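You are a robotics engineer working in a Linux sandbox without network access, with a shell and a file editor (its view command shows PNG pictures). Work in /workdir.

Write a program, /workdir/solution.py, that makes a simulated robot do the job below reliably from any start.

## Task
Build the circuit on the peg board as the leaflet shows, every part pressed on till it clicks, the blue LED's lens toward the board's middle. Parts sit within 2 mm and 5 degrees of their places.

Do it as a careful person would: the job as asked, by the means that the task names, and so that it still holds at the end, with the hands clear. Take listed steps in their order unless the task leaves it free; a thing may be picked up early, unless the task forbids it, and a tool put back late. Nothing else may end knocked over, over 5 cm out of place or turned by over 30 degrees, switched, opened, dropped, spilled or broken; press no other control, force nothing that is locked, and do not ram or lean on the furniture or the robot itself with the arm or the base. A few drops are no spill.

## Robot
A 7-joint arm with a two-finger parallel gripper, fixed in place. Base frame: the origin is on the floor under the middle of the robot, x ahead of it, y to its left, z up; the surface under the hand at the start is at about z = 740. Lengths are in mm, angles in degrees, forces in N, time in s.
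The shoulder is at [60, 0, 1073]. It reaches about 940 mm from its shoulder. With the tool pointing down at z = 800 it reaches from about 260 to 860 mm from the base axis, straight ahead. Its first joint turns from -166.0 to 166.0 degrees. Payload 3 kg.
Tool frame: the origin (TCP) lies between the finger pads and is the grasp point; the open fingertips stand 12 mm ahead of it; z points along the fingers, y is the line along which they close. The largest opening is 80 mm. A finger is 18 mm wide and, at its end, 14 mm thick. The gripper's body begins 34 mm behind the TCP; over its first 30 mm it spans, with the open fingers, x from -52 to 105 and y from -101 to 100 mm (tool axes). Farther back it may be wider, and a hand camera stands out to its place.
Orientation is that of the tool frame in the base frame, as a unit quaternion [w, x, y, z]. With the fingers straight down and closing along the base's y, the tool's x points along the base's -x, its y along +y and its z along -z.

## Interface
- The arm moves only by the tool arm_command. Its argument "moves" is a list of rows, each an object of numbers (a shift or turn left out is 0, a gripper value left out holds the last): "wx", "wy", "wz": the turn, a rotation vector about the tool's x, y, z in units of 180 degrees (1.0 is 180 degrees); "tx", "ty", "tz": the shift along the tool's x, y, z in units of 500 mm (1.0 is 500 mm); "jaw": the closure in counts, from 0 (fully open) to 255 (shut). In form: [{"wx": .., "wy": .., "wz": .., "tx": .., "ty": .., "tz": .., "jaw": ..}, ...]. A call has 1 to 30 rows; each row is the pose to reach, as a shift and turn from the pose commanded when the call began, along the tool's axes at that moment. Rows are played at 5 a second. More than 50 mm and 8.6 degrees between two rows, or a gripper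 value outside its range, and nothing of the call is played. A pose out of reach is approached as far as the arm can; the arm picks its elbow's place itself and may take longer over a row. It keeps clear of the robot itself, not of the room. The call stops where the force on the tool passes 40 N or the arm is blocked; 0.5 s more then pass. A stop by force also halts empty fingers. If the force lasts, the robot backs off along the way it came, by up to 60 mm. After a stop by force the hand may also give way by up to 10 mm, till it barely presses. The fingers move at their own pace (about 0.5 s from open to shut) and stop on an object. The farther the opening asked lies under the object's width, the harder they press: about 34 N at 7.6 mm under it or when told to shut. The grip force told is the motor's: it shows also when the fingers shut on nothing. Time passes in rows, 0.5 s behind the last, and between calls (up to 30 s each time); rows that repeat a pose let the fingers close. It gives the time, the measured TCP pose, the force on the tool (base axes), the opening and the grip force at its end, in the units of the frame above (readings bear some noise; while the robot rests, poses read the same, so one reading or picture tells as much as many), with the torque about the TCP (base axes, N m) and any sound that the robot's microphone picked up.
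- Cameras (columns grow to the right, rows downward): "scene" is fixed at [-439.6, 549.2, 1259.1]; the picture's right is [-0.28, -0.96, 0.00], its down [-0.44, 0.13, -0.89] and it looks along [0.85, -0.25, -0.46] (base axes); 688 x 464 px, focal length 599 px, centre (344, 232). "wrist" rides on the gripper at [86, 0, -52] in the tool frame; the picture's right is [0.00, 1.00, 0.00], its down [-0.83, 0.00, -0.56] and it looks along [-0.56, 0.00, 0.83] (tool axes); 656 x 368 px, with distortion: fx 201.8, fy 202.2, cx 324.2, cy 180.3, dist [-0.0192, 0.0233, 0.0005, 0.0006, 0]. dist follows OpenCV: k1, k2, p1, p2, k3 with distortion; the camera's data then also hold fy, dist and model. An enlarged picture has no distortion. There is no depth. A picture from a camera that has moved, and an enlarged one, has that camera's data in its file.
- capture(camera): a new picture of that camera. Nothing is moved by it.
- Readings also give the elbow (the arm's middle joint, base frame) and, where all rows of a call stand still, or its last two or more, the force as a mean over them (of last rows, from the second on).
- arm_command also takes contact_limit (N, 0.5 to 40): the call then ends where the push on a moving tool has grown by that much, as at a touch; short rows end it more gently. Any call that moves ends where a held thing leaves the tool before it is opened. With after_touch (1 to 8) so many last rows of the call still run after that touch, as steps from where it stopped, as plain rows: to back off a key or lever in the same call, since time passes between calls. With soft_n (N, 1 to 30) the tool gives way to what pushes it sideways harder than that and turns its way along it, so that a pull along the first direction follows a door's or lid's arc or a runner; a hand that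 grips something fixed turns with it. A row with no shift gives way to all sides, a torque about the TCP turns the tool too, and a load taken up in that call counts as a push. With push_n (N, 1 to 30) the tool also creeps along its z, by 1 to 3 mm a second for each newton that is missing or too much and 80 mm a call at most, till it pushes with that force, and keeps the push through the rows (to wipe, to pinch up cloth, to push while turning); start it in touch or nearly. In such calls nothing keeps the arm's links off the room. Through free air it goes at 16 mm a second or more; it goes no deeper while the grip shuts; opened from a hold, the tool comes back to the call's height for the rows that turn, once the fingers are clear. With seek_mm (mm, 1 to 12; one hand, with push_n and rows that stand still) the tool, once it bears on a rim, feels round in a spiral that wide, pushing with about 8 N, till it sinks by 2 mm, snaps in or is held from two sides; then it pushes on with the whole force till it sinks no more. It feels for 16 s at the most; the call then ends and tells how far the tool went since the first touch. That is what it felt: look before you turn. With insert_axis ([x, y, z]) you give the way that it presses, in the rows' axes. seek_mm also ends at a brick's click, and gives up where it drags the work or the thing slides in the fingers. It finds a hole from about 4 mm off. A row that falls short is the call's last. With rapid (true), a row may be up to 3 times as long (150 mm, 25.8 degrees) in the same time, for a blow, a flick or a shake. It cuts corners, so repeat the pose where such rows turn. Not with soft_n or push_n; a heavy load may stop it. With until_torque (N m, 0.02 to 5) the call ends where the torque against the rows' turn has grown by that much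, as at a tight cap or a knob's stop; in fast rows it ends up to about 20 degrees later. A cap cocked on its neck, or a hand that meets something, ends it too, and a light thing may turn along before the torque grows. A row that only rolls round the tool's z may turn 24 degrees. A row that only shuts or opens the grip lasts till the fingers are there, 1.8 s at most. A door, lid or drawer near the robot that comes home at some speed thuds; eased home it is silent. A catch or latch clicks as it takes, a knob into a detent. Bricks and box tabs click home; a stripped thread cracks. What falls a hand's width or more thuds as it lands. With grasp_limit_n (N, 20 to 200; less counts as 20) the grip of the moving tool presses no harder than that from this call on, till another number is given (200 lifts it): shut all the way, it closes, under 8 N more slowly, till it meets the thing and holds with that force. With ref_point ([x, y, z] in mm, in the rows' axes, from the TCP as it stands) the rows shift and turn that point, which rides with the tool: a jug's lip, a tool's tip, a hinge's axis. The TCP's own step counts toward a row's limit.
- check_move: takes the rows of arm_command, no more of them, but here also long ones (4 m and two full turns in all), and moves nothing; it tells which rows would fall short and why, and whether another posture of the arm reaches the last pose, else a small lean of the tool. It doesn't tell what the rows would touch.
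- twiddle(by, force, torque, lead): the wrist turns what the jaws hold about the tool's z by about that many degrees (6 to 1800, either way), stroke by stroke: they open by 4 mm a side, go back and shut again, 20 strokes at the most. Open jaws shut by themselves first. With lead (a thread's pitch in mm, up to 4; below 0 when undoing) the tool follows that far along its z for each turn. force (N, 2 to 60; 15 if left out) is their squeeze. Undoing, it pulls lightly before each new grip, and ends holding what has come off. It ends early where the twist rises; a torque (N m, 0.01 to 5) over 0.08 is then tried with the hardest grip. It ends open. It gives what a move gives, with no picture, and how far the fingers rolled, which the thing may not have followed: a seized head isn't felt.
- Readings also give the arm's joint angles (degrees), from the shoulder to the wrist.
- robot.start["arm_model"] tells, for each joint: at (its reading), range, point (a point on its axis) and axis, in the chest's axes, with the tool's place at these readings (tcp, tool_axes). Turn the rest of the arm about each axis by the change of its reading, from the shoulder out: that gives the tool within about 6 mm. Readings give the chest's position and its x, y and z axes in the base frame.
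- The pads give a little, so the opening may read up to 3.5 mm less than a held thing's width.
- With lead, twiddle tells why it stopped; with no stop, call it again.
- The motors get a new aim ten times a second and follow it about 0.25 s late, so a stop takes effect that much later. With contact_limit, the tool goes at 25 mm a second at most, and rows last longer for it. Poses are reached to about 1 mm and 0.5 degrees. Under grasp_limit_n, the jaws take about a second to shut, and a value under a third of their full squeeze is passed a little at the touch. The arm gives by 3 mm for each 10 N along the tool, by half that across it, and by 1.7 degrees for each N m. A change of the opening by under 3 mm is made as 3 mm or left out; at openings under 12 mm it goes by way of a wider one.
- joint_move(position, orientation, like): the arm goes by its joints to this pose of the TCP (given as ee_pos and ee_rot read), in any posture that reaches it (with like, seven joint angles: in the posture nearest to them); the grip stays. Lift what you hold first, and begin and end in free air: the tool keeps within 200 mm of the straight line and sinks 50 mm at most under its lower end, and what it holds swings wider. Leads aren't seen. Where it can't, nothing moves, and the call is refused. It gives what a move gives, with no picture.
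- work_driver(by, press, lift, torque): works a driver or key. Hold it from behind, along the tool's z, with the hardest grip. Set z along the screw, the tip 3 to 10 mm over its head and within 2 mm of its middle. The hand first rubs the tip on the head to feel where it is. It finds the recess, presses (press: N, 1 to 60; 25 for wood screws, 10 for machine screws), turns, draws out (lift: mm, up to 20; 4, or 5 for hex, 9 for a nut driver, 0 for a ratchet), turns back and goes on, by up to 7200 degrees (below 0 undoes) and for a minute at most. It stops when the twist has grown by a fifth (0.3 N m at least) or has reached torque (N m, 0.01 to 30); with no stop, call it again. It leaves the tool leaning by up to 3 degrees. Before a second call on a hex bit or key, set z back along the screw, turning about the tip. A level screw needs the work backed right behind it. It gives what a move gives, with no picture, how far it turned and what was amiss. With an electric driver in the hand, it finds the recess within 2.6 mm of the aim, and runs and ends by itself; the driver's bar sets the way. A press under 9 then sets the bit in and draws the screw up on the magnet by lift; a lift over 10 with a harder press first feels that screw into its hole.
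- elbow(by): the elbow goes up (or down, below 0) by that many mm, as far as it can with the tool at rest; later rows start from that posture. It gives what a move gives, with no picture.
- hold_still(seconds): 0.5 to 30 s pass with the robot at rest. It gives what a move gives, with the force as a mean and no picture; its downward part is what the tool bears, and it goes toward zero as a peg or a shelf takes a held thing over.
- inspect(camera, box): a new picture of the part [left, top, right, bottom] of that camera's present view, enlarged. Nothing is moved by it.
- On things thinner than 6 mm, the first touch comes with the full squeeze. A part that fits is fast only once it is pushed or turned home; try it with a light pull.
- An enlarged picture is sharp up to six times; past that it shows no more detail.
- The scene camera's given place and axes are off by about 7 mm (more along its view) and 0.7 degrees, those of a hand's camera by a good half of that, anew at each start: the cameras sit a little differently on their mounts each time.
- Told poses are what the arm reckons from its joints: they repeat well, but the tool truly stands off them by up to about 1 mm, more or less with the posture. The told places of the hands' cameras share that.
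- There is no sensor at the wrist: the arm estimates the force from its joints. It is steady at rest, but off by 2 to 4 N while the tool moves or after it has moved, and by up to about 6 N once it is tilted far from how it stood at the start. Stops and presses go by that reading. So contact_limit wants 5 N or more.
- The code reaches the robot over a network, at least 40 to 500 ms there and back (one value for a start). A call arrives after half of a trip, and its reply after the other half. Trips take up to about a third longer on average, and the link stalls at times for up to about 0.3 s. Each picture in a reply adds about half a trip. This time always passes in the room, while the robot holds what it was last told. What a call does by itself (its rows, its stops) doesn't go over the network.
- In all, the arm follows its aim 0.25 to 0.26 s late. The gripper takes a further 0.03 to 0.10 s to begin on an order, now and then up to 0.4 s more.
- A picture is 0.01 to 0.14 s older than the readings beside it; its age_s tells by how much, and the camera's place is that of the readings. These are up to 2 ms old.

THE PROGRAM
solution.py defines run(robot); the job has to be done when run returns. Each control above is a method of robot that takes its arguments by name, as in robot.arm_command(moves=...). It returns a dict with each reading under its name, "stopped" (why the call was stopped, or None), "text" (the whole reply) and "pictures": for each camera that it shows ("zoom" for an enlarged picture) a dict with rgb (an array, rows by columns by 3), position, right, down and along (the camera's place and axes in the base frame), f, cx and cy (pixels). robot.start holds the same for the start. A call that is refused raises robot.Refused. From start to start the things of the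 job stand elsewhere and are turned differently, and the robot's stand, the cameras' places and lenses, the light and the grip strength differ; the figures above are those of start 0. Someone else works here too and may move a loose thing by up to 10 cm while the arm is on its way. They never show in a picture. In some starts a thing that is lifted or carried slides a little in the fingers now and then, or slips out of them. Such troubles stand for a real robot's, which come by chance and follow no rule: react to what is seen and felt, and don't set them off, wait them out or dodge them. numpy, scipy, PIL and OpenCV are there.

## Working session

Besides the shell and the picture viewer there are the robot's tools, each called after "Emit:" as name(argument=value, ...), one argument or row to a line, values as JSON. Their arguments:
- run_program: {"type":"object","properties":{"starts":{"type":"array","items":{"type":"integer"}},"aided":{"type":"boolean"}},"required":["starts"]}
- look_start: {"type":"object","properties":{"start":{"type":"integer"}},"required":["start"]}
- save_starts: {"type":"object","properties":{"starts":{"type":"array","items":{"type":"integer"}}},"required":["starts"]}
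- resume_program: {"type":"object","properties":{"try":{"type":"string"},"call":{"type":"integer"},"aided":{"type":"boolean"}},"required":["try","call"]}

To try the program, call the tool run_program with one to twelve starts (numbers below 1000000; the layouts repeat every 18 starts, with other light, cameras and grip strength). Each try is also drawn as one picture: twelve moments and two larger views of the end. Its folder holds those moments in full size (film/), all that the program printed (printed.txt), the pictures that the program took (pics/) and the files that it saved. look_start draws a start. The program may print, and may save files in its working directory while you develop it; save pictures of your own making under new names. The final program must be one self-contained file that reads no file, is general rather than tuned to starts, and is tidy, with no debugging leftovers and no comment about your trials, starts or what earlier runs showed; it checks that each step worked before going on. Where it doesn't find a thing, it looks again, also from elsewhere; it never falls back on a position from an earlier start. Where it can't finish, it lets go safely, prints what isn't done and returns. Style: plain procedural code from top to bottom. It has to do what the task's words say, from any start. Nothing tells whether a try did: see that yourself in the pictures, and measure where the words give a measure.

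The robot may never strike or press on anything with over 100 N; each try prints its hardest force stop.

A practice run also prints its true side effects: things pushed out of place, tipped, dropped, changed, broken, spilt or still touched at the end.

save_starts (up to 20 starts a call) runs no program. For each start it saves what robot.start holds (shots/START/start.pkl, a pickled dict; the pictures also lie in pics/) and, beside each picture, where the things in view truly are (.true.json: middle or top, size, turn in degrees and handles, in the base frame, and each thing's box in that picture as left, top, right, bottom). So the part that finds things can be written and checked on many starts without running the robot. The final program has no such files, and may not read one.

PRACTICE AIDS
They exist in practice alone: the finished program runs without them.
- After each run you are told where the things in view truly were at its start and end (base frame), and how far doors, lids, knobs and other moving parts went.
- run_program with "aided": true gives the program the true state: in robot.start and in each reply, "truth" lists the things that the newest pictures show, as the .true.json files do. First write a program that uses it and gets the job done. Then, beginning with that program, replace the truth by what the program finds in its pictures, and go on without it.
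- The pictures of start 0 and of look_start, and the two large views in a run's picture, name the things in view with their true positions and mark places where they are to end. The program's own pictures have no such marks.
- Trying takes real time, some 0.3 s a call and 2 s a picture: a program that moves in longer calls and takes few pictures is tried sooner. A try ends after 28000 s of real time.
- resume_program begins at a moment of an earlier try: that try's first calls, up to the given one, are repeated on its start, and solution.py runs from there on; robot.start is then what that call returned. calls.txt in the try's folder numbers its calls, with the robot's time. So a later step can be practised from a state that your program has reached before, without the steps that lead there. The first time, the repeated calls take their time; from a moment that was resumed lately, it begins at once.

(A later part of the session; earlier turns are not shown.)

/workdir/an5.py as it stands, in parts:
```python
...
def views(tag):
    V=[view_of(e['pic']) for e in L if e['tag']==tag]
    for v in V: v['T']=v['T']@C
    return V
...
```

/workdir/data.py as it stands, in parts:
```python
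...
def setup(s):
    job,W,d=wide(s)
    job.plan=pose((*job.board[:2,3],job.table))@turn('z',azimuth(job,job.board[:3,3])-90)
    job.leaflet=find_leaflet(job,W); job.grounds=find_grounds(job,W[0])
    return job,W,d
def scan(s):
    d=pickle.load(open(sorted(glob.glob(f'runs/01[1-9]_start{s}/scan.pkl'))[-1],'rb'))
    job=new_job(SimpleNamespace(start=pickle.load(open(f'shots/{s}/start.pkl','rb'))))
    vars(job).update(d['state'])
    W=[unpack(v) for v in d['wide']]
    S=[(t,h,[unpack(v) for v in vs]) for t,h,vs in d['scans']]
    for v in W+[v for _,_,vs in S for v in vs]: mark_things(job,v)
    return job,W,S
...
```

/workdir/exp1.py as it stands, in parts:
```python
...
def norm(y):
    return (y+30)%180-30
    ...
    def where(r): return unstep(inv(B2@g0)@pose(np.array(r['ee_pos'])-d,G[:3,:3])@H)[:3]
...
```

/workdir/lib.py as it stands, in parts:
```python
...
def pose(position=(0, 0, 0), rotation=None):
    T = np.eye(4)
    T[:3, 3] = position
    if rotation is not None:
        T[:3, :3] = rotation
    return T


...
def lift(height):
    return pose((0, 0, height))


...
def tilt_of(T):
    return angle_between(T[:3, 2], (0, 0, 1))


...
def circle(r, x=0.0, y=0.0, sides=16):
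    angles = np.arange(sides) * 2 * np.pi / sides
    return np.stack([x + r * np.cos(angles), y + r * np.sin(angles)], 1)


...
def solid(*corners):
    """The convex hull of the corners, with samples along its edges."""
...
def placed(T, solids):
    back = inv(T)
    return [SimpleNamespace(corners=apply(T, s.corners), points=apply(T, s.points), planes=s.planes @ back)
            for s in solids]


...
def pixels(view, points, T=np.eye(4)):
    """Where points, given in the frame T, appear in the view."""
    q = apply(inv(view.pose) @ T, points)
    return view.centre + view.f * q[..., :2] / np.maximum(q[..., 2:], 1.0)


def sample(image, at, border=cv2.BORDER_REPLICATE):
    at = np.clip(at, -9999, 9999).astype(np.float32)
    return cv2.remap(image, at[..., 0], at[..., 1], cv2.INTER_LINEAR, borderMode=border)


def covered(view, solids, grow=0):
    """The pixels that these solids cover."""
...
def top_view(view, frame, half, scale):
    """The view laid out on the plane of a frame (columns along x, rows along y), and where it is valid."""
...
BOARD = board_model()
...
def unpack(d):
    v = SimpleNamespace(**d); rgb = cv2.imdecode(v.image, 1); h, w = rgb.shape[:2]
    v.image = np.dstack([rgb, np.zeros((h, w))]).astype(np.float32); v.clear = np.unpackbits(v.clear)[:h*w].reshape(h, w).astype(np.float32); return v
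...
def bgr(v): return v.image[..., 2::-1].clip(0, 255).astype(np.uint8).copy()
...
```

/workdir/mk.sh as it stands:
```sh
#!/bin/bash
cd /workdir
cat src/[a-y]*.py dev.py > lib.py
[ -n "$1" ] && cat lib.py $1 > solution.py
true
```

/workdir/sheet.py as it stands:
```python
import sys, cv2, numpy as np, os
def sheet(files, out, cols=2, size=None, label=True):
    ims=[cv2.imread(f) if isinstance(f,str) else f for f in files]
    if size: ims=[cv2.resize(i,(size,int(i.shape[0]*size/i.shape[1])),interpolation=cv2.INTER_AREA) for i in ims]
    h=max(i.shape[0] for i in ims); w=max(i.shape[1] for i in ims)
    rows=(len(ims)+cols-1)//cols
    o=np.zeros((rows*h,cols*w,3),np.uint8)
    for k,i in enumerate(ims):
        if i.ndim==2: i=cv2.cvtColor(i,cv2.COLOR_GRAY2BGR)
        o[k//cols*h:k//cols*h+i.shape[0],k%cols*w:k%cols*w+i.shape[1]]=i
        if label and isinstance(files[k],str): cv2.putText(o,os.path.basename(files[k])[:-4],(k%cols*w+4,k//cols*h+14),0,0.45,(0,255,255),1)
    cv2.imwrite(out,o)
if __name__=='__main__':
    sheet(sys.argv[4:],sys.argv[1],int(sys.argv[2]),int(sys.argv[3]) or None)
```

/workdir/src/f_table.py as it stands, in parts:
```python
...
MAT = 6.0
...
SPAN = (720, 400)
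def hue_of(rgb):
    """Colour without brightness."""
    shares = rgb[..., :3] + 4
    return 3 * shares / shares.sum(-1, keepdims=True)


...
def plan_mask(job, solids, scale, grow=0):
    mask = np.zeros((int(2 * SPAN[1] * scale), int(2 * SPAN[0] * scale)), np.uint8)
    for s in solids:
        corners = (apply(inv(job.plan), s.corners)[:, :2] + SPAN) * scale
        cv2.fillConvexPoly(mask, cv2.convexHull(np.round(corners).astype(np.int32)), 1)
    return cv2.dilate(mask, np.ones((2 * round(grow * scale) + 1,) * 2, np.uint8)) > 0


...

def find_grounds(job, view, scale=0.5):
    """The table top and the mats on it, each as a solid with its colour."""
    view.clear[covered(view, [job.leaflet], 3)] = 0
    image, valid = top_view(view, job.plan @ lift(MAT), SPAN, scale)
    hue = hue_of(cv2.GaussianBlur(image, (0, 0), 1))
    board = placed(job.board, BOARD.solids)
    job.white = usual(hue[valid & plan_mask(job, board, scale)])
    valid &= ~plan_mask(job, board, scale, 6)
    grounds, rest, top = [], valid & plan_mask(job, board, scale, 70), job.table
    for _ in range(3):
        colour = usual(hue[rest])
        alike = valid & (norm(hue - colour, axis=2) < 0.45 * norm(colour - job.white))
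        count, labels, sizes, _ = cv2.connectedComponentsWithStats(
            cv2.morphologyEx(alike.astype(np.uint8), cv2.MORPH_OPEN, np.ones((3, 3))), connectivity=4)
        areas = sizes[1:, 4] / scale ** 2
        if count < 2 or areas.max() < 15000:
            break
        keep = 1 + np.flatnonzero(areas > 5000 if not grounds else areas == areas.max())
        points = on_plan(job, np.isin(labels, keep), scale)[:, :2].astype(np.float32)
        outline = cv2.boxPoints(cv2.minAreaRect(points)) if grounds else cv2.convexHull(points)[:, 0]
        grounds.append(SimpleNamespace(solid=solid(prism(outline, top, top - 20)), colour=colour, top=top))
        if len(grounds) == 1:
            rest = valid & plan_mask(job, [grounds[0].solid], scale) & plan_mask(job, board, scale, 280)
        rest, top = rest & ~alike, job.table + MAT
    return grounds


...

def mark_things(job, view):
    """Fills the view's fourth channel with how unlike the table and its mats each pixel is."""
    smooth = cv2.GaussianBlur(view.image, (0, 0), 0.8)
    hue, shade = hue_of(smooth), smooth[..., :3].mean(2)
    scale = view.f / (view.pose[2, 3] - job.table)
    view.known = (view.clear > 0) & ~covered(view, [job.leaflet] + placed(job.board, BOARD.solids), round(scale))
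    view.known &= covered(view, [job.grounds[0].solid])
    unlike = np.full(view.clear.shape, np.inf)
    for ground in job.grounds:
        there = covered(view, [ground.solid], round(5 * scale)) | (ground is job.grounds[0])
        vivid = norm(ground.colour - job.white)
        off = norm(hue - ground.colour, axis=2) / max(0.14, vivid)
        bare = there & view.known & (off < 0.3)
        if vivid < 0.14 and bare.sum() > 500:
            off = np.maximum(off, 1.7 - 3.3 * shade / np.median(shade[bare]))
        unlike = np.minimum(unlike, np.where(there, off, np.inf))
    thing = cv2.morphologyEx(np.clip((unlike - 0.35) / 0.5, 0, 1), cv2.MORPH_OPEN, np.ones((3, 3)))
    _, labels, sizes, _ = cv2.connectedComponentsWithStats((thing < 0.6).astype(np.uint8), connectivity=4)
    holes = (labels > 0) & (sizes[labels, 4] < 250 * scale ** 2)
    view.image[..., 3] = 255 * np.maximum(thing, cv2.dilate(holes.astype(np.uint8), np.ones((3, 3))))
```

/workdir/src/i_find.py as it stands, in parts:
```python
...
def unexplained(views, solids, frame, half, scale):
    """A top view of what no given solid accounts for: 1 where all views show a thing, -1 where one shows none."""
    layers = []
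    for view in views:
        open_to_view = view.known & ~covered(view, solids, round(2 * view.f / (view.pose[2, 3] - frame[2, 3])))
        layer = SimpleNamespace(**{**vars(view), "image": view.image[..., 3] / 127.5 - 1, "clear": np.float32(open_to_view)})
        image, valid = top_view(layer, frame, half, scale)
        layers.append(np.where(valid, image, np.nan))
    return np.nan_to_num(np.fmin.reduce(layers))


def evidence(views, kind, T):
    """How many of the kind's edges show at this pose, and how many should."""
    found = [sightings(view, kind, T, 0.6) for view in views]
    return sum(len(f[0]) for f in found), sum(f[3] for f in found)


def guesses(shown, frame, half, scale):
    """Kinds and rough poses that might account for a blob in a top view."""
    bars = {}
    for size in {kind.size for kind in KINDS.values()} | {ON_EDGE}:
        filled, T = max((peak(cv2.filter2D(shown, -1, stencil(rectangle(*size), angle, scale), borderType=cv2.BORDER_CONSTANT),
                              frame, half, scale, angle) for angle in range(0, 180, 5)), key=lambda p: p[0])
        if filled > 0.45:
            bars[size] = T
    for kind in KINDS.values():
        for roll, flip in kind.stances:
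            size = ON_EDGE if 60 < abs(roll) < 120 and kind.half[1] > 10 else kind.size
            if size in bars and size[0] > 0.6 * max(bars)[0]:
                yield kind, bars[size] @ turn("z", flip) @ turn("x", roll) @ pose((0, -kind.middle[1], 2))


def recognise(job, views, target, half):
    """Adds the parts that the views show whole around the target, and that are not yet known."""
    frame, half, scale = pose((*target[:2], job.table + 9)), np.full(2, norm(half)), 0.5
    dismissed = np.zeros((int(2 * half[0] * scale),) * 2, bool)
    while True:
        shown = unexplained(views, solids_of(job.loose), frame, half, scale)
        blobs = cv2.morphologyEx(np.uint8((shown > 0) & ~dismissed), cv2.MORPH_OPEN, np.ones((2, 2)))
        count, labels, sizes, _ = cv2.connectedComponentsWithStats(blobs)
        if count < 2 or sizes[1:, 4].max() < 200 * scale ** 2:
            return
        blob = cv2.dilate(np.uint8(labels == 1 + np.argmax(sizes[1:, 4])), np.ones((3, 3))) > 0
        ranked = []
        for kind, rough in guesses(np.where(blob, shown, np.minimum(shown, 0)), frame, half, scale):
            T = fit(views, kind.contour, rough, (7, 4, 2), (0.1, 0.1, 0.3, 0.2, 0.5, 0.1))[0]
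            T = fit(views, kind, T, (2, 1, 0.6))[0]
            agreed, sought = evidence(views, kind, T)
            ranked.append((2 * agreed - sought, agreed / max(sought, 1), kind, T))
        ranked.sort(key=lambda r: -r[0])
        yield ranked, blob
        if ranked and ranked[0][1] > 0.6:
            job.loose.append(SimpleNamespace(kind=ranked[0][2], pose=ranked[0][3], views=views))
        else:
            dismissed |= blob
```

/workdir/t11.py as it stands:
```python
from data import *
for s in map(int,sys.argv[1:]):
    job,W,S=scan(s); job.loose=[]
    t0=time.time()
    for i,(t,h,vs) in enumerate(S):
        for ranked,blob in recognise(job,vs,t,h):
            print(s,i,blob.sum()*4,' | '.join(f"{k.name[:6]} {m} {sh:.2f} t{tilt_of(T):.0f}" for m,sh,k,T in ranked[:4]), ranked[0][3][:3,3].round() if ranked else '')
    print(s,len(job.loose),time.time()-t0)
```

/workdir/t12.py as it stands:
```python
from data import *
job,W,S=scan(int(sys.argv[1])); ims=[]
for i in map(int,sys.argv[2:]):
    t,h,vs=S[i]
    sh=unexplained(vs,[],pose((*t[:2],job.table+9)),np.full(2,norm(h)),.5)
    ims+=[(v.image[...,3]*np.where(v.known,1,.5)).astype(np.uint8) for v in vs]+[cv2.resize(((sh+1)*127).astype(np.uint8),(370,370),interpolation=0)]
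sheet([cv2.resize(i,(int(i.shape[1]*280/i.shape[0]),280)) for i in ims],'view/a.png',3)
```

View /workdir/view/a.png

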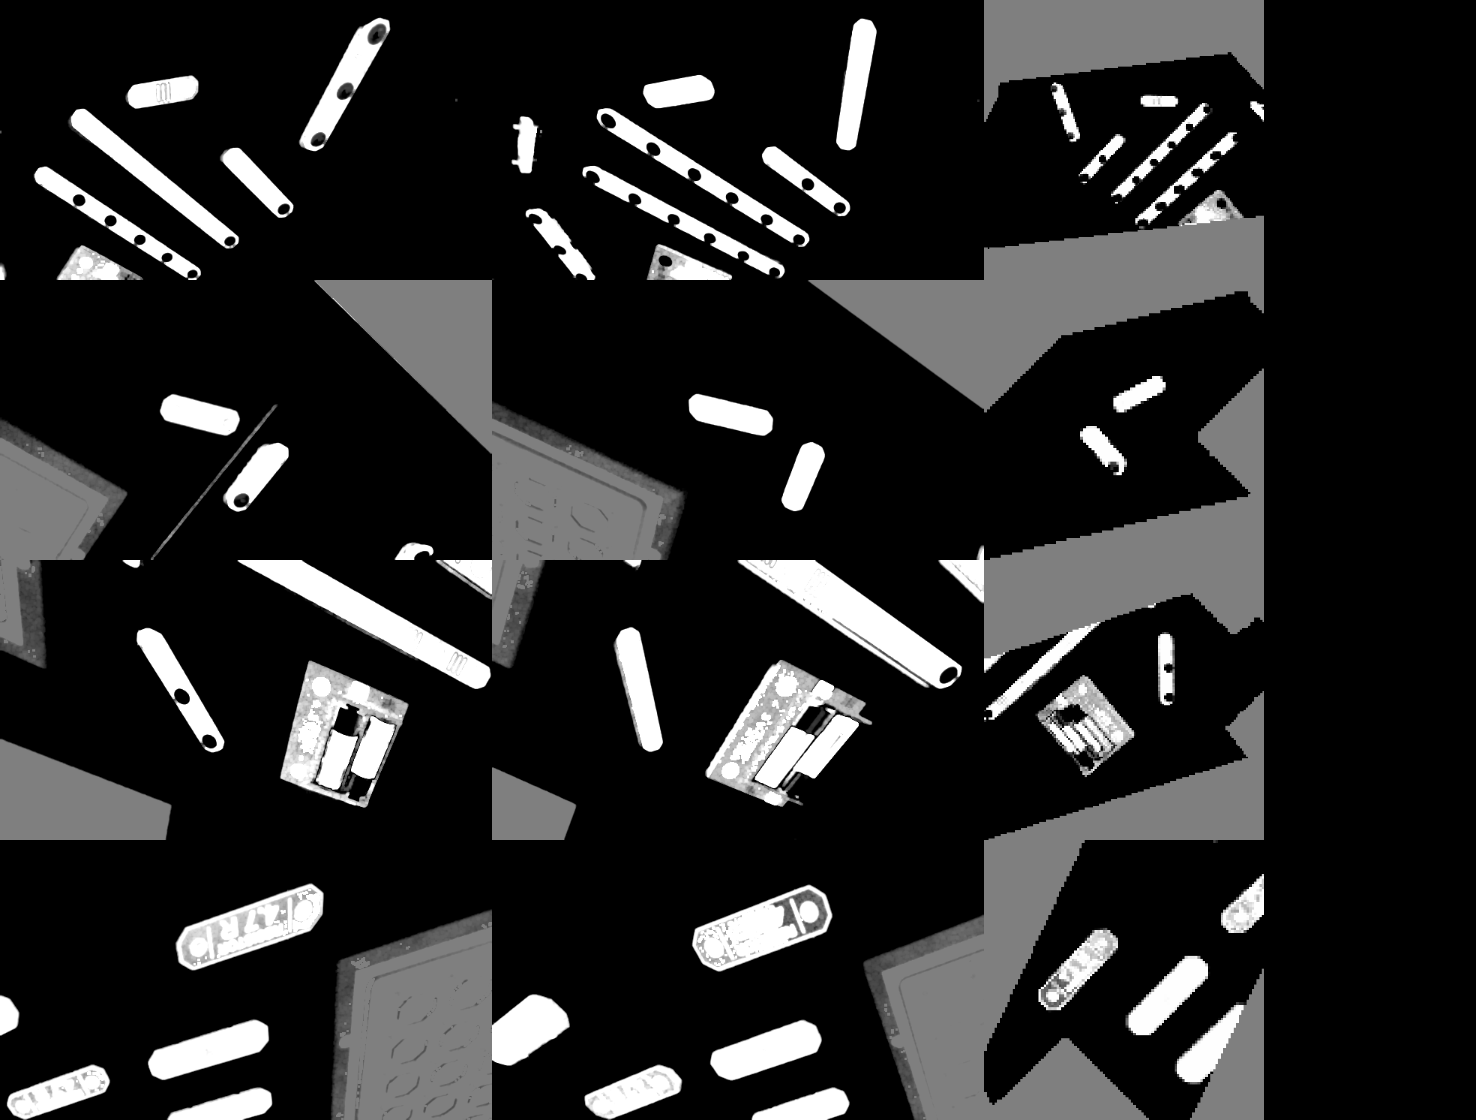

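```bash
cd /workdir && python - <<'EOF'
s=open('src/f_table.py').read()
old=s[s.index('def mark_things'):]
new='''def square(side):
    return np.ones((2 * int(side / 2) + 1,) * 2, np.uint8)


def mark_things(job, view):
    """Fills the view's fourth channel with how unlike the table and its mats each pixel is."""
    smooth = cv2.GaussianBlur(view.image, (0, 0), 0.8)
    hue, shade = hue_of(smooth), smooth[..., :3].mean(2)
    scale = view.f / (view.pose[2, 3] - job.table)
    table, *mats = [np.uint8(covered(view, [ground.solid])) for ground in job.grounds]
    view.known = (table > 0) & (view.clear > 0)
    view.known &= ~covered(view, [job.leaflet] + placed(job.board, BOARD.solids), round(scale))
    places = [cv2.erode(sum(mats, 0 * table), square(16 * scale)) == 0] + [cv2.dilate(m, square(10 * scale)) > 0 for m in mats]
    unlike = np.full(view.clear.shape, np.inf)
    for ground, there in zip(job.grounds, places):
        vivid = norm(ground.colour - job.white)
        off = norm(hue - ground.colour, axis=2) / max(0.14, vivid)
        bare = there & view.known & (off < 0.3)
        if vivid < 0.14 and bare.sum() > 500:
            off = np.maximum(off, 1.7 - 3.3 * shade / np.median(shade[bare]))
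        unlike = np.minimum(unlike, np.where(there, off, np.inf))
    thing = np.clip((unlike - 0.35) / 0.5, 0, 1)
    sealed = cv2.morphologyEx(np.uint8((thing > 0.4) & view.known), cv2.MORPH_CLOSE, square(2 * scale))
    _, labels, sizes, _ = cv2.connectedComponentsWithStats(1 - sealed, connectivity=4)
    inner = cv2.erode(np.uint8((labels == 0) | (sizes[labels, 4] < 500 * scale ** 2)), square(3))
    view.image[..., 3] = 255 * cv2.morphologyEx(np.maximum(thing, inner), cv2.MORPH_OPEN, square(3))
'''
open('src/f_table.py','w').write(s.replace(old,new))
EOF
./mk.sh; python t12.py 6 0 2 3 6; python t11.py 6
```

```text
6 0 2816 six-st 590 1.00 t2 | six-st 590 1.00 t2 | six-st 590 1.00 t5 | six-st 222 0.99 t178 [173. 633. 754.]
6 0 2792 three- 64 0.79 t148 | three- 64 0.78 t178 | three- -8 0.49 t3 | three- -25 0.46 t2 [228. 644. 749.]
6 0 2000 fuse 19 0.54 t2 | resist 18 0.62 t175 | lamp 17 0.54 t2 | motor 15 0.60 t104 [219. 708. 752.]
6 0 1348 three- 238 0.93 t0 | three- 235 0.92 t0 | three- 233 0.91 t2 | three- 62 0.78 t162 [ 64. 587. 754.]
6 0 1332 three- 280 1.00 t2 | three- 280 1.00 t1 | three- 278 1.00 t3 | three- 112 0.99 t176 [106. 640. 754.]
6 0 1244 lamp -48 0.34 t97 | motor -49 0.34 t96 | lamp -118 0.36 t98 | motor -185 0.28 t97 [179. 692. 746.]
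6 0 716  
6 1 5136 six-st -126 0.09 t179 | six-st -141 0.09 t101 | six-st -288 0.15 t38 | six-st -295 0.13 t7 [270. 735. 748.]
6 1 1392 three- 254 0.95 t0 | three- 254 0.95 t0 | three- 254 0.95 t4 | three- 88 0.89 t179 [173. 692. 754.]
6 1 1276 lamp -15 0.45 t102 | motor -26 0.41 t102 | lamp -147 0.33 t78 | motor -172 0.29 t78 [325. 673. 742.]
6 1 616  
6 2 860 two-st 150 0.93 t1 | two-st 148 0.92 t0 | two-st 148 0.92 t0 | two-st 51 0.83 t161 [157. 483. 754.]
6 2 772  
6 3 5640 batter 140 0.72 t1 | batter 39 0.57 t3 | resist -102 0.10 t169 | three- -113 0.00 t180 [258. 711. 752.]
6 3 1328 three- 245 0.93 t1 | three- 245 0.93 t1 | three- 245 0.93 t1 | three- 75 0.83 t176 [320. 669. 754.]
6 4 744  
6 4 712  
6 5 2276 capaci 176 1.00 t1 | resist 128 1.00 t180 | lamp 40 0.66 t142 | motor 29 0.61 t145 [676. 215. 754.]
6 5 2248 resist 414 1.00 t1 | switch 412 1.00 t1 | LED 412 1.00 t1 | LED 410 1.00 t1 [602. 293. 754.]
6 5 2148 resist 416 1.00 t0 | switch 416 1.00 t0 | LED 416 1.00 t0 | LED 412 1.00 t0 [655. 158. 754.]
6 5 2152 resist 410 1.00 t1 | switch 410 1.00 t1 | LED 410 1.00 t1 | LED 408 1.00 t1 [599. 142. 754.]
6 5 2152 resist 402 0.99 t0 | switch 402 0.99 t0 | LED 402 0.99 t0 | LED 399 0.99 t0 [564. 257. 754.]
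6 5 1936 capaci 136 1.00 t2 | resist 95 1.00 t174 | lamp 91 0.98 t170 | motor 64 0.83 t165 [525. 221. 754.]
6 5 1148 motor 30 0.83 t103 | lamp 28 0.79 t103 | three- 13 0.61 t175 | three- 12 0.60 t125 [585.  77. 758.]
6 6 2180 resist 416 1.00 t4 | switch 416 1.00 t4 | LED 416 1.00 t4 | LED 415 1.00 t4 [456. 200. 752.]
6 7 1516 motor 107 0.81 t94 | lamp 57 0.66 t95 | lamp -43 0.45 t87 | motor -181 0.29 t93 [734. 262. 757.]
6 7 1124  
6 8 532  
6 8 504  
6 17 10.802228450775146
```

```bash
cd /workdir && python - <<'EOF'
s=open('src/i_find.py').read()
s=s.replace('''        image, valid = top_view(layer, frame, half, scale)
        layers.append(np.where(valid, image, np.nan))
    return np.nan_to_num(np.fmin.reduce(layers))''','''        slices = [top_view(layer, frame @ lift(z), half, scale) for z in (-3, 3)]
        layers.append([np.where(valid, image, np.nan) for image, valid in slices])
    return np.nan_to_num(np.fmin.reduce(layers)).max(0)''')
s=s.replace("job.table + 9","job.table + 8").replace("filled > 0.45","filled > 0.3")
s=s.replace('''        if ranked and ranked[0][1] > 0.6:''','''        if ranked and ranked[0][1] > 0.65 and all(in_sight(view, ranked[0][2], ranked[0][3]) for view in views):''')
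s=s.replace('''def guesses(''','''def in_sight(view, kind, T):
    at = pixels(view, np.vstack([s.corners for s in kind.solids]), T)
    return sample(view.clear, at[None], cv2.BORDER_CONSTANT).min() > 0.99


def guesses(''')
open('src/i_find.py','w').write(s)
EOF
./mk.sh; cat > t11.py <<'EOF'
from data import *
def label(v,T):
    x,y=np.meshgrid(np.r_[-33:-22:2.,23:34:2.,-19:20:3.],[-8,-7,-6,6,7,8])
    p=pixels(v,np.stack([x,y,0*x],-1),T); c=sample(v.image,p)[...,:3].reshape(-1,3)
    x,y=np.meshgrid(np.r_[-30:30:2.],[-10.3,10.3]); rim=sample(v.image,pixels(v,np.stack([x,y,0*x-.1],-1),T))[...,:3].reshape(-1,3)
    x,y=np.meshgrid(np.r_[-5:5:1.],np.r_[-2:3:1.]); mid=sample(v.image,pixels(v,np.stack([x,y,0*x+2],-1),T))[...,:3].reshape(-1,3)
    return np.median(c,0),np.median(rim),np.median(mid,0)
for s in map(int,sys.argv[1:]):
    job,W,S=scan(s); job.loose=[]
    t0=time.time()
    for i,(t,h,vs) in enumerate(S):
        for ranked,blob in recognise(job,vs,t,h): pass
    print(s,len(job.loose),round(time.time()-t0))
    for p in job.loose:
        a,n=evidence(p.views,p.kind,p.pose)
        ex=''
        if p.kind.half[1]==11.1 and tilt_of(p.pose)<50:
            for v in p.views:
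                l,r,m=label(v,p.pose); ex+=f" | {(hue_of(l)/job.white).round(2)} {l.mean()/r:.2f} {m.mean()/r:.2f}"
        print(f"  {p.kind.name[:6]} {p.pose[:3,3].round()} t{tilt_of(p.pose):.0f} {a/n:.2f}",ex)
EOF
python t11.py 6 13 15
```

```text
6 16 11
  six-st [173. 633. 754.] t2 1.00 
  three- [106. 640. 754.] t2 1.00 
  three- [ 64. 587. 754.] t1 0.93 
  two-st [172. 574. 754.] t0 1.00 
  six-st [204. 664. 754.] t3 1.00 
  three- [320. 669. 754.] t2 0.95 
  two-st [157. 483. 754.] t1 0.93 
  two-st [183. 443. 748.] t0 1.00 
  two-st [298. 591. 748.] t32 0.87 
  resist [602. 293. 754.] t1 1.00  | [0.94 1.   1.06] 0.31 0.46 | [0.95 1.01 1.05] 0.37 0.62
  resist [655. 158. 754.] t0 1.00  | [0.96 1.02 1.02] 0.65 0.23 | [0.95 1.02 1.03] 0.65 0.20
  resist [564. 257. 754.] t0 0.99  | [1.29 0.99 0.71] 0.46 0.49 | [1.24 0.99 0.76] 0.49 0.52
  capaci [525. 220. 754.] t0 1.00  | [0.99 1.   1.02] 1.07 1.02 | [1.   1.01 1.  ] 1.04 0.91
  resist [456. 200. 752.] t4 1.00  | [0.98 1.01 1.01] 0.43 0.43 | [0.94 1.01 1.06] 0.30 0.28
  resist [599. 142. 754.] t1 0.99  | [0.95 1.01 1.05] 0.37 0.53 | [0.96 1.01 1.03] 0.37 0.40
  motor [734. 262. 757.] t94 0.82 
13 15 11
  six-st [279. 598. 754.] t1 0.98 
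  six-st [248. 568. 754.] t1 0.97 
  three- [137. 563. 754.] t1 0.95 
  three- [220. 406. 754.] t3 0.93 
  two-st [175. 491. 754.] t1 0.93 
  two-st [217. 478. 754.] t4 0.94 
  two-st [329. 615. 754.] t1 1.00 
  two-st [377. 551. 754.] t0 0.92 
  capaci [685. 197. 754.] t3 0.98  | [1. 1. 1.] 1.12 0.99 | [0.99 1.   1.01] 0.98 0.94
  lamp [709. 275. 759.] t101 0.72 
  resist [479. 144. 750.] t12 1.00  | [0.96 1.01 1.04] 0.30 0.26 | [0.96 1.   1.05] 0.47 0.59
  motor [860. 171. 755.] t102 0.77 
  resist [800. 219. 751.] t21 0.97  | [0.95 1.01 1.05] 0.36 0.72 | [0.95 1.01 1.04] 0.33 0.35
  resist [710. 104. 754.] t0 0.99  | [0.96 1.02 1.02] 0.64 0.20 | [0.96 1.02 1.03] 0.67 0.13
  resist [673.  66. 754.] t1 0.92  | [0.97 1.01 1.02] 0.34 0.35 | [0.94 1.01 1.06] 0.30 0.27
15 8 8
  three- [173. 459. 748.] t1 0.99 
  capaci [534. 216. 754.] t1 0.95  | [0.99 1.   1.01] 1.01 0.95 | [0.98 1.   1.02] 1.04 0.98
  lamp [655. 318. 755.] t0 0.96  | [1.41 1.18 0.36] 0.86 0.66 | [1.44 1.2  0.3 ] 0.72 0.81
  capaci [684. 201. 755.] t0 1.00  | [0.99 1.   1.01] 1.05 0.99 | [1. 1. 1.] 1.00 0.92
  resist [644. 167. 755.] t0 1.00  | [0.95 1.02 1.03] 0.64 0.24 | [0.96 1.02 1.02] 0.62 0.20
  resist [692. 334. 751.] t20 0.97  | [0.97 1.01 1.03] 0.49 0.42 | [0.95 1.01 1.05] 0.37 0.41
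  resist [484. 159. 752.] t6 1.00  | [0.92 1.   1.08] 0.26 0.25 | [0.97 1.   1.04] 0.48 0.39
  resist [603. 133. 754.] t0 1.00  | [0.95 1.01 1.05] 0.32 0.32 | [0.95 1.01 1.05] 0.29 0.29
```

```bash
cd /workdir && python t12.py 15 0 1 2 3; python - <<'EOF'
from data import *
job,W,S=scan(15)
print(job.white,[(g.colour,g.solid.corners.mean(0)) for g in job.grounds])
for t,h,vs in S: print(t,h)
EOF
```

```text
[1.05 1.   0.95] [(array([0.87, 1.  , 1.13], dtype=float32), array([480.49, 399.28, 730.58])), (array([1.07, 1.01, 0.92], dtype=float32), array([-167.89,  641.28,  736.58])), (array([0.86, 1.19, 0.95], dtype=float32), array([607.25, 209.46, 736.58]))]
[170.34 643.17 750.58] [55. 55.]
[212.37 779.51 750.58] [55. 55.]
[177.17 457.66 750.58] [55. 55.]
[549.15 259.4  750.58] [87.25 85.67]
[658.93 246.42 750.58] [102.39 118.39]
[520.56 115.34 750.58] [ 70.54 109.64]
[777.21 214.02 750.58] [55. 55.]
[606.27 133.9  750.58] [55. 55.]
```

View /workdir/view/a.png

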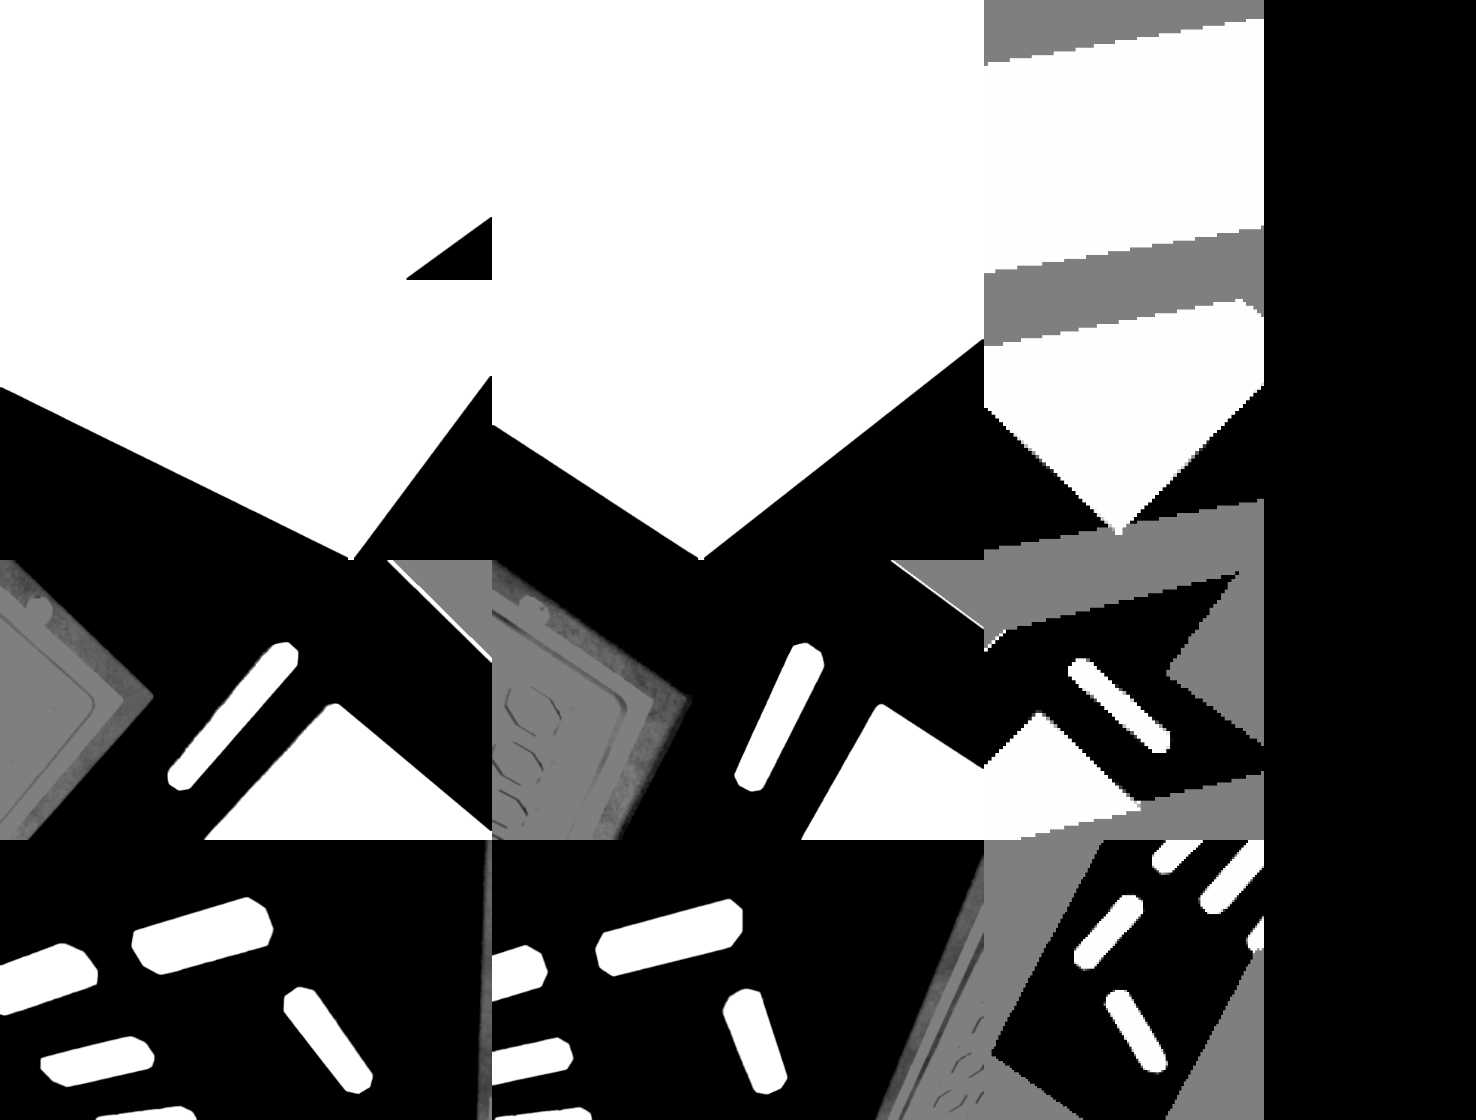

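```bash
cd /workdir && python - <<'EOF'
s=open('src/f_table.py').read()
s=s.replace('''            rest = valid & plan_mask(job, [grounds[0].solid], scale) & plan_mask(job, board, scale, 280)
''','''            valid &= plan_mask(job, [grounds[0].solid], scale, 10)
            rest = valid & plan_mask(job, board, scale, 280)
''')
open('src/f_table.py','w').write(s)
s=open('data.py').read()
s=s.replace("    S=[(t,h,[unpack(v)","    job.grounds=find_grounds(job,W[0])\n    S=[(t,h,[unpack(v)")
open('data.py','w').write(s)
EOF
./mk.sh; python - <<'EOF'
from data import *
for s in range(18):
    job,W,d=setup(s)
    o=''
    for g in job.grounds[1:]:
        r=cv2.minAreaRect(g.solid.corners[:,:2].astype(np.float32)); o+=f" {g.colour} {np.round(r[0])} {np.round(sorted(r[1]))}"
    print(s,o)
EOF
```

```text
0  [1.06 1.01 0.93] [221. 532.] [213. 312.] [0.85 1.19 0.96] [637. 107.] [221. 280.]
1  [1.09 1.01 0.9 ] [518. 396.] [213. 313.] [0.88 1.19 0.93] [ 535. -224.] [221. 261.]
2  [1.07 1.02 0.91] [175. 646.] [213. 312.] [0.86 1.2  0.95] [602. 212.] [221. 278.]
3  [1.07 1.02 0.92] [527. 336.] [214. 314.] [0.86 1.19 0.95] [ 551. -276.] [220. 276.]
4  [1.08 1.02 0.9 ] [178. 636.] [213. 312.] [0.87 1.19 0.94] [612. 224.] [221. 255.]
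5  [1.07 1.02 0.92] [207. 554.] [214. 299.] [0.85 1.2  0.95] [643.  95.] [221. 279.]
6  [1.04 1.02 0.95] [178. 635.] [214. 312.] [0.83 1.19 0.98] [600. 218.] [220. 278.]
7  [1.07 1.01 0.92] [246. 630.] [213. 312.] [0.86 1.19 0.95] [672. 213.] [220. 278.]
8  [1.06 1.02 0.92] [179. 653.] [214. 312.] [0.85 1.2  0.95] [600. 208.] [220. 279.]
9  [1.05 1.01 0.94] [142. 669.] [212. 311.] [0.84 1.19 0.97] [565. 247.] [220. 279.]
10  [1.08 1.01 0.91] [176. 565.] [212. 312.] [0.87 1.19 0.94] [589. 164.] [220. 279.]
11  [1.08 1.01 0.9 ] [137. 665.] [213. 311.] [0.87 1.19 0.93] [582. 242.] [221. 280.]
12  [1.07 1.02 0.92] [138. 677.] [213. 312.] [0.86 1.19 0.95] [561. 250.] [220. 279.]
13  [1.09 1.01 0.9 ] [252. 570.] [212. 312.] [0.88 1.19 0.93] [672. 141.] [222. 280.]
14  [1.05 1.02 0.93] [177. 635.] [213. 312.] [0.83 1.2  0.97] [604. 212.] [226. 281.]
15  [1.07 1.01 0.92] [170. 650.] [212. 311.] [0.86 1.19 0.95] [607. 208.] [220. 280.]
16  [1.04 1.   0.96] [208. 687.] [213. 311.] [0.83 1.18 0.99] [638. 256.] [220. 279.]
17  [1.06 1.01 0.93] [226. 723.] [214. 312.] [0.85 1.19 0.96] [684. 279.] [223. 278.]
```

```bash
cd /workdir && python - <<'EOF'
s=open('src/f_table.py').read()
s=s.replace('''def find_grounds(job, view, scale=0.5):
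    """The table top and the mats on it, each as a solid with its colour."""
    view.clear[covered(view, [job.leaflet], 3)] = 0
    image, valid = top_view(view, job.plan @ lift(MAT), SPAN, scale)
''','''def find_grounds(job, views, scale=0.5):
    """The table top and the mats on it, each as a solid with its colour."""
    image, valid = 0, False
    for view in views[::-1]:
        view.clear[covered(view, [job.leaflet], 3)] = 0
        layer, seen = top_view(view, job.plan @ lift(MAT), SPAN, scale)
        image, valid = np.where(seen[..., None], layer, image), valid | seen
''')
open('src/f_table.py','w').write(s)
s=open('data.py').read()
s=s.replace("find_grounds(job,W[0])","find_grounds(job,W)")
open('data.py','w').write(s)
EOF
./mk.sh; python - <<'EOF'
from data import *
ims=[]
for s in range(18):
    job,W,d=setup(s)
    o=''
    for g in job.grounds[1:]:
        r=cv2.minAreaRect(g.solid.corners[:,:2].astype(np.float32)); o+=f" {np.round(r[0])} {np.round(sorted(r[1]))}"
    print(s,o)
    if s in (1,4,5,15):
        im=bgr(W[0])
        for g in job.grounds:
            for p in pixels(W[0],g.solid.points[g.solid.points[:,2]>g.top-1]): cv2.circle(im,tuple(np.int32(p.clip(-999,999))),1,(0,0,255),-1)
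        ims.append(im)
sheet(ims,'view/a.png',2)
EOF
```

```text
0  [221. 532.] [213. 312.] [637. 107.] [221. 280.]
1  [518. 396.] [213. 313.] [ 525. -224.] [221. 281.]
2  [176. 646.] [213. 312.] [601. 211.] [221. 280.]
3  [528. 336.] [214. 312.] [ 549. -276.] [220. 279.]
4  [178. 636.] [213. 312.] [608. 220.] [221. 268.]
5  [201. 548.] [214. 315.] [643.  95.] [221. 279.]
6  [178. 635.] [214. 312.] [599. 219.] [220. 278.]
7  [246. 630.] [213. 312.] [672. 212.] [218. 278.]
8  [179. 653.] [214. 312.] [600. 208.] [220. 279.]
9  [142. 669.] [212. 311.] [565. 247.] [220. 279.]
10  [176. 565.] [212. 312.] [589. 164.] [220. 279.]
11  [137. 665.] [213. 311.] [582. 242.] [221. 279.]
12  [138. 677.] [213. 312.] [561. 250.] [220. 279.]
13  [252. 570.] [212. 312.] [672. 141.] [222. 280.]
14  [177. 635.] [213. 312.] [604. 212.] [226. 281.]
15  [169. 650.] [212. 311.] [607. 208.] [220. 280.]
16  [208. 687.] [213. 311.] [638. 256.] [220. 279.]
17  [226. 723.] [214. 312.] [684. 279.] [223. 278.]
```

View /workdir/view/a.png

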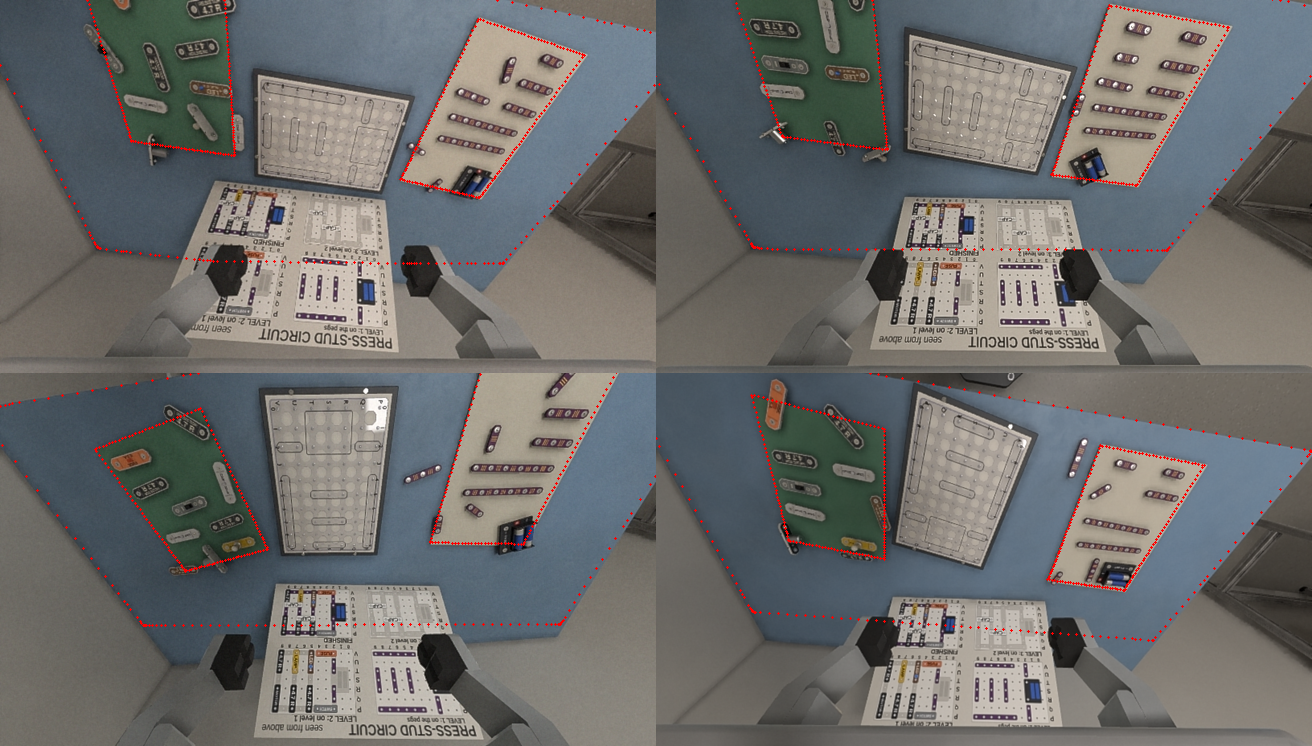

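```bash
cd /workdir && python - <<'EOF'
from data import *
job,W,d=setup(4)
ims=[]
for v in W:
    im=bgr(v)
    for g in job.grounds:
        for p in pixels(v,g.solid.points[g.solid.points[:,2]>g.top-1]): cv2.circle(im,tuple(np.int32(p.clip(-999,999))),1,(0,0,255),-1)
    ims.append(im); print(v.pose[:3,3])
print(job.board[:3,3])
sheet(ims,'view/a.png',3,520)
EOF
```

```text
[ 362.09  393.25 1178.65]
[ 546.81  269.63 1129.23]
[ 195.04  539.37 1128.64]
[409.61 456.46 753.45]
```

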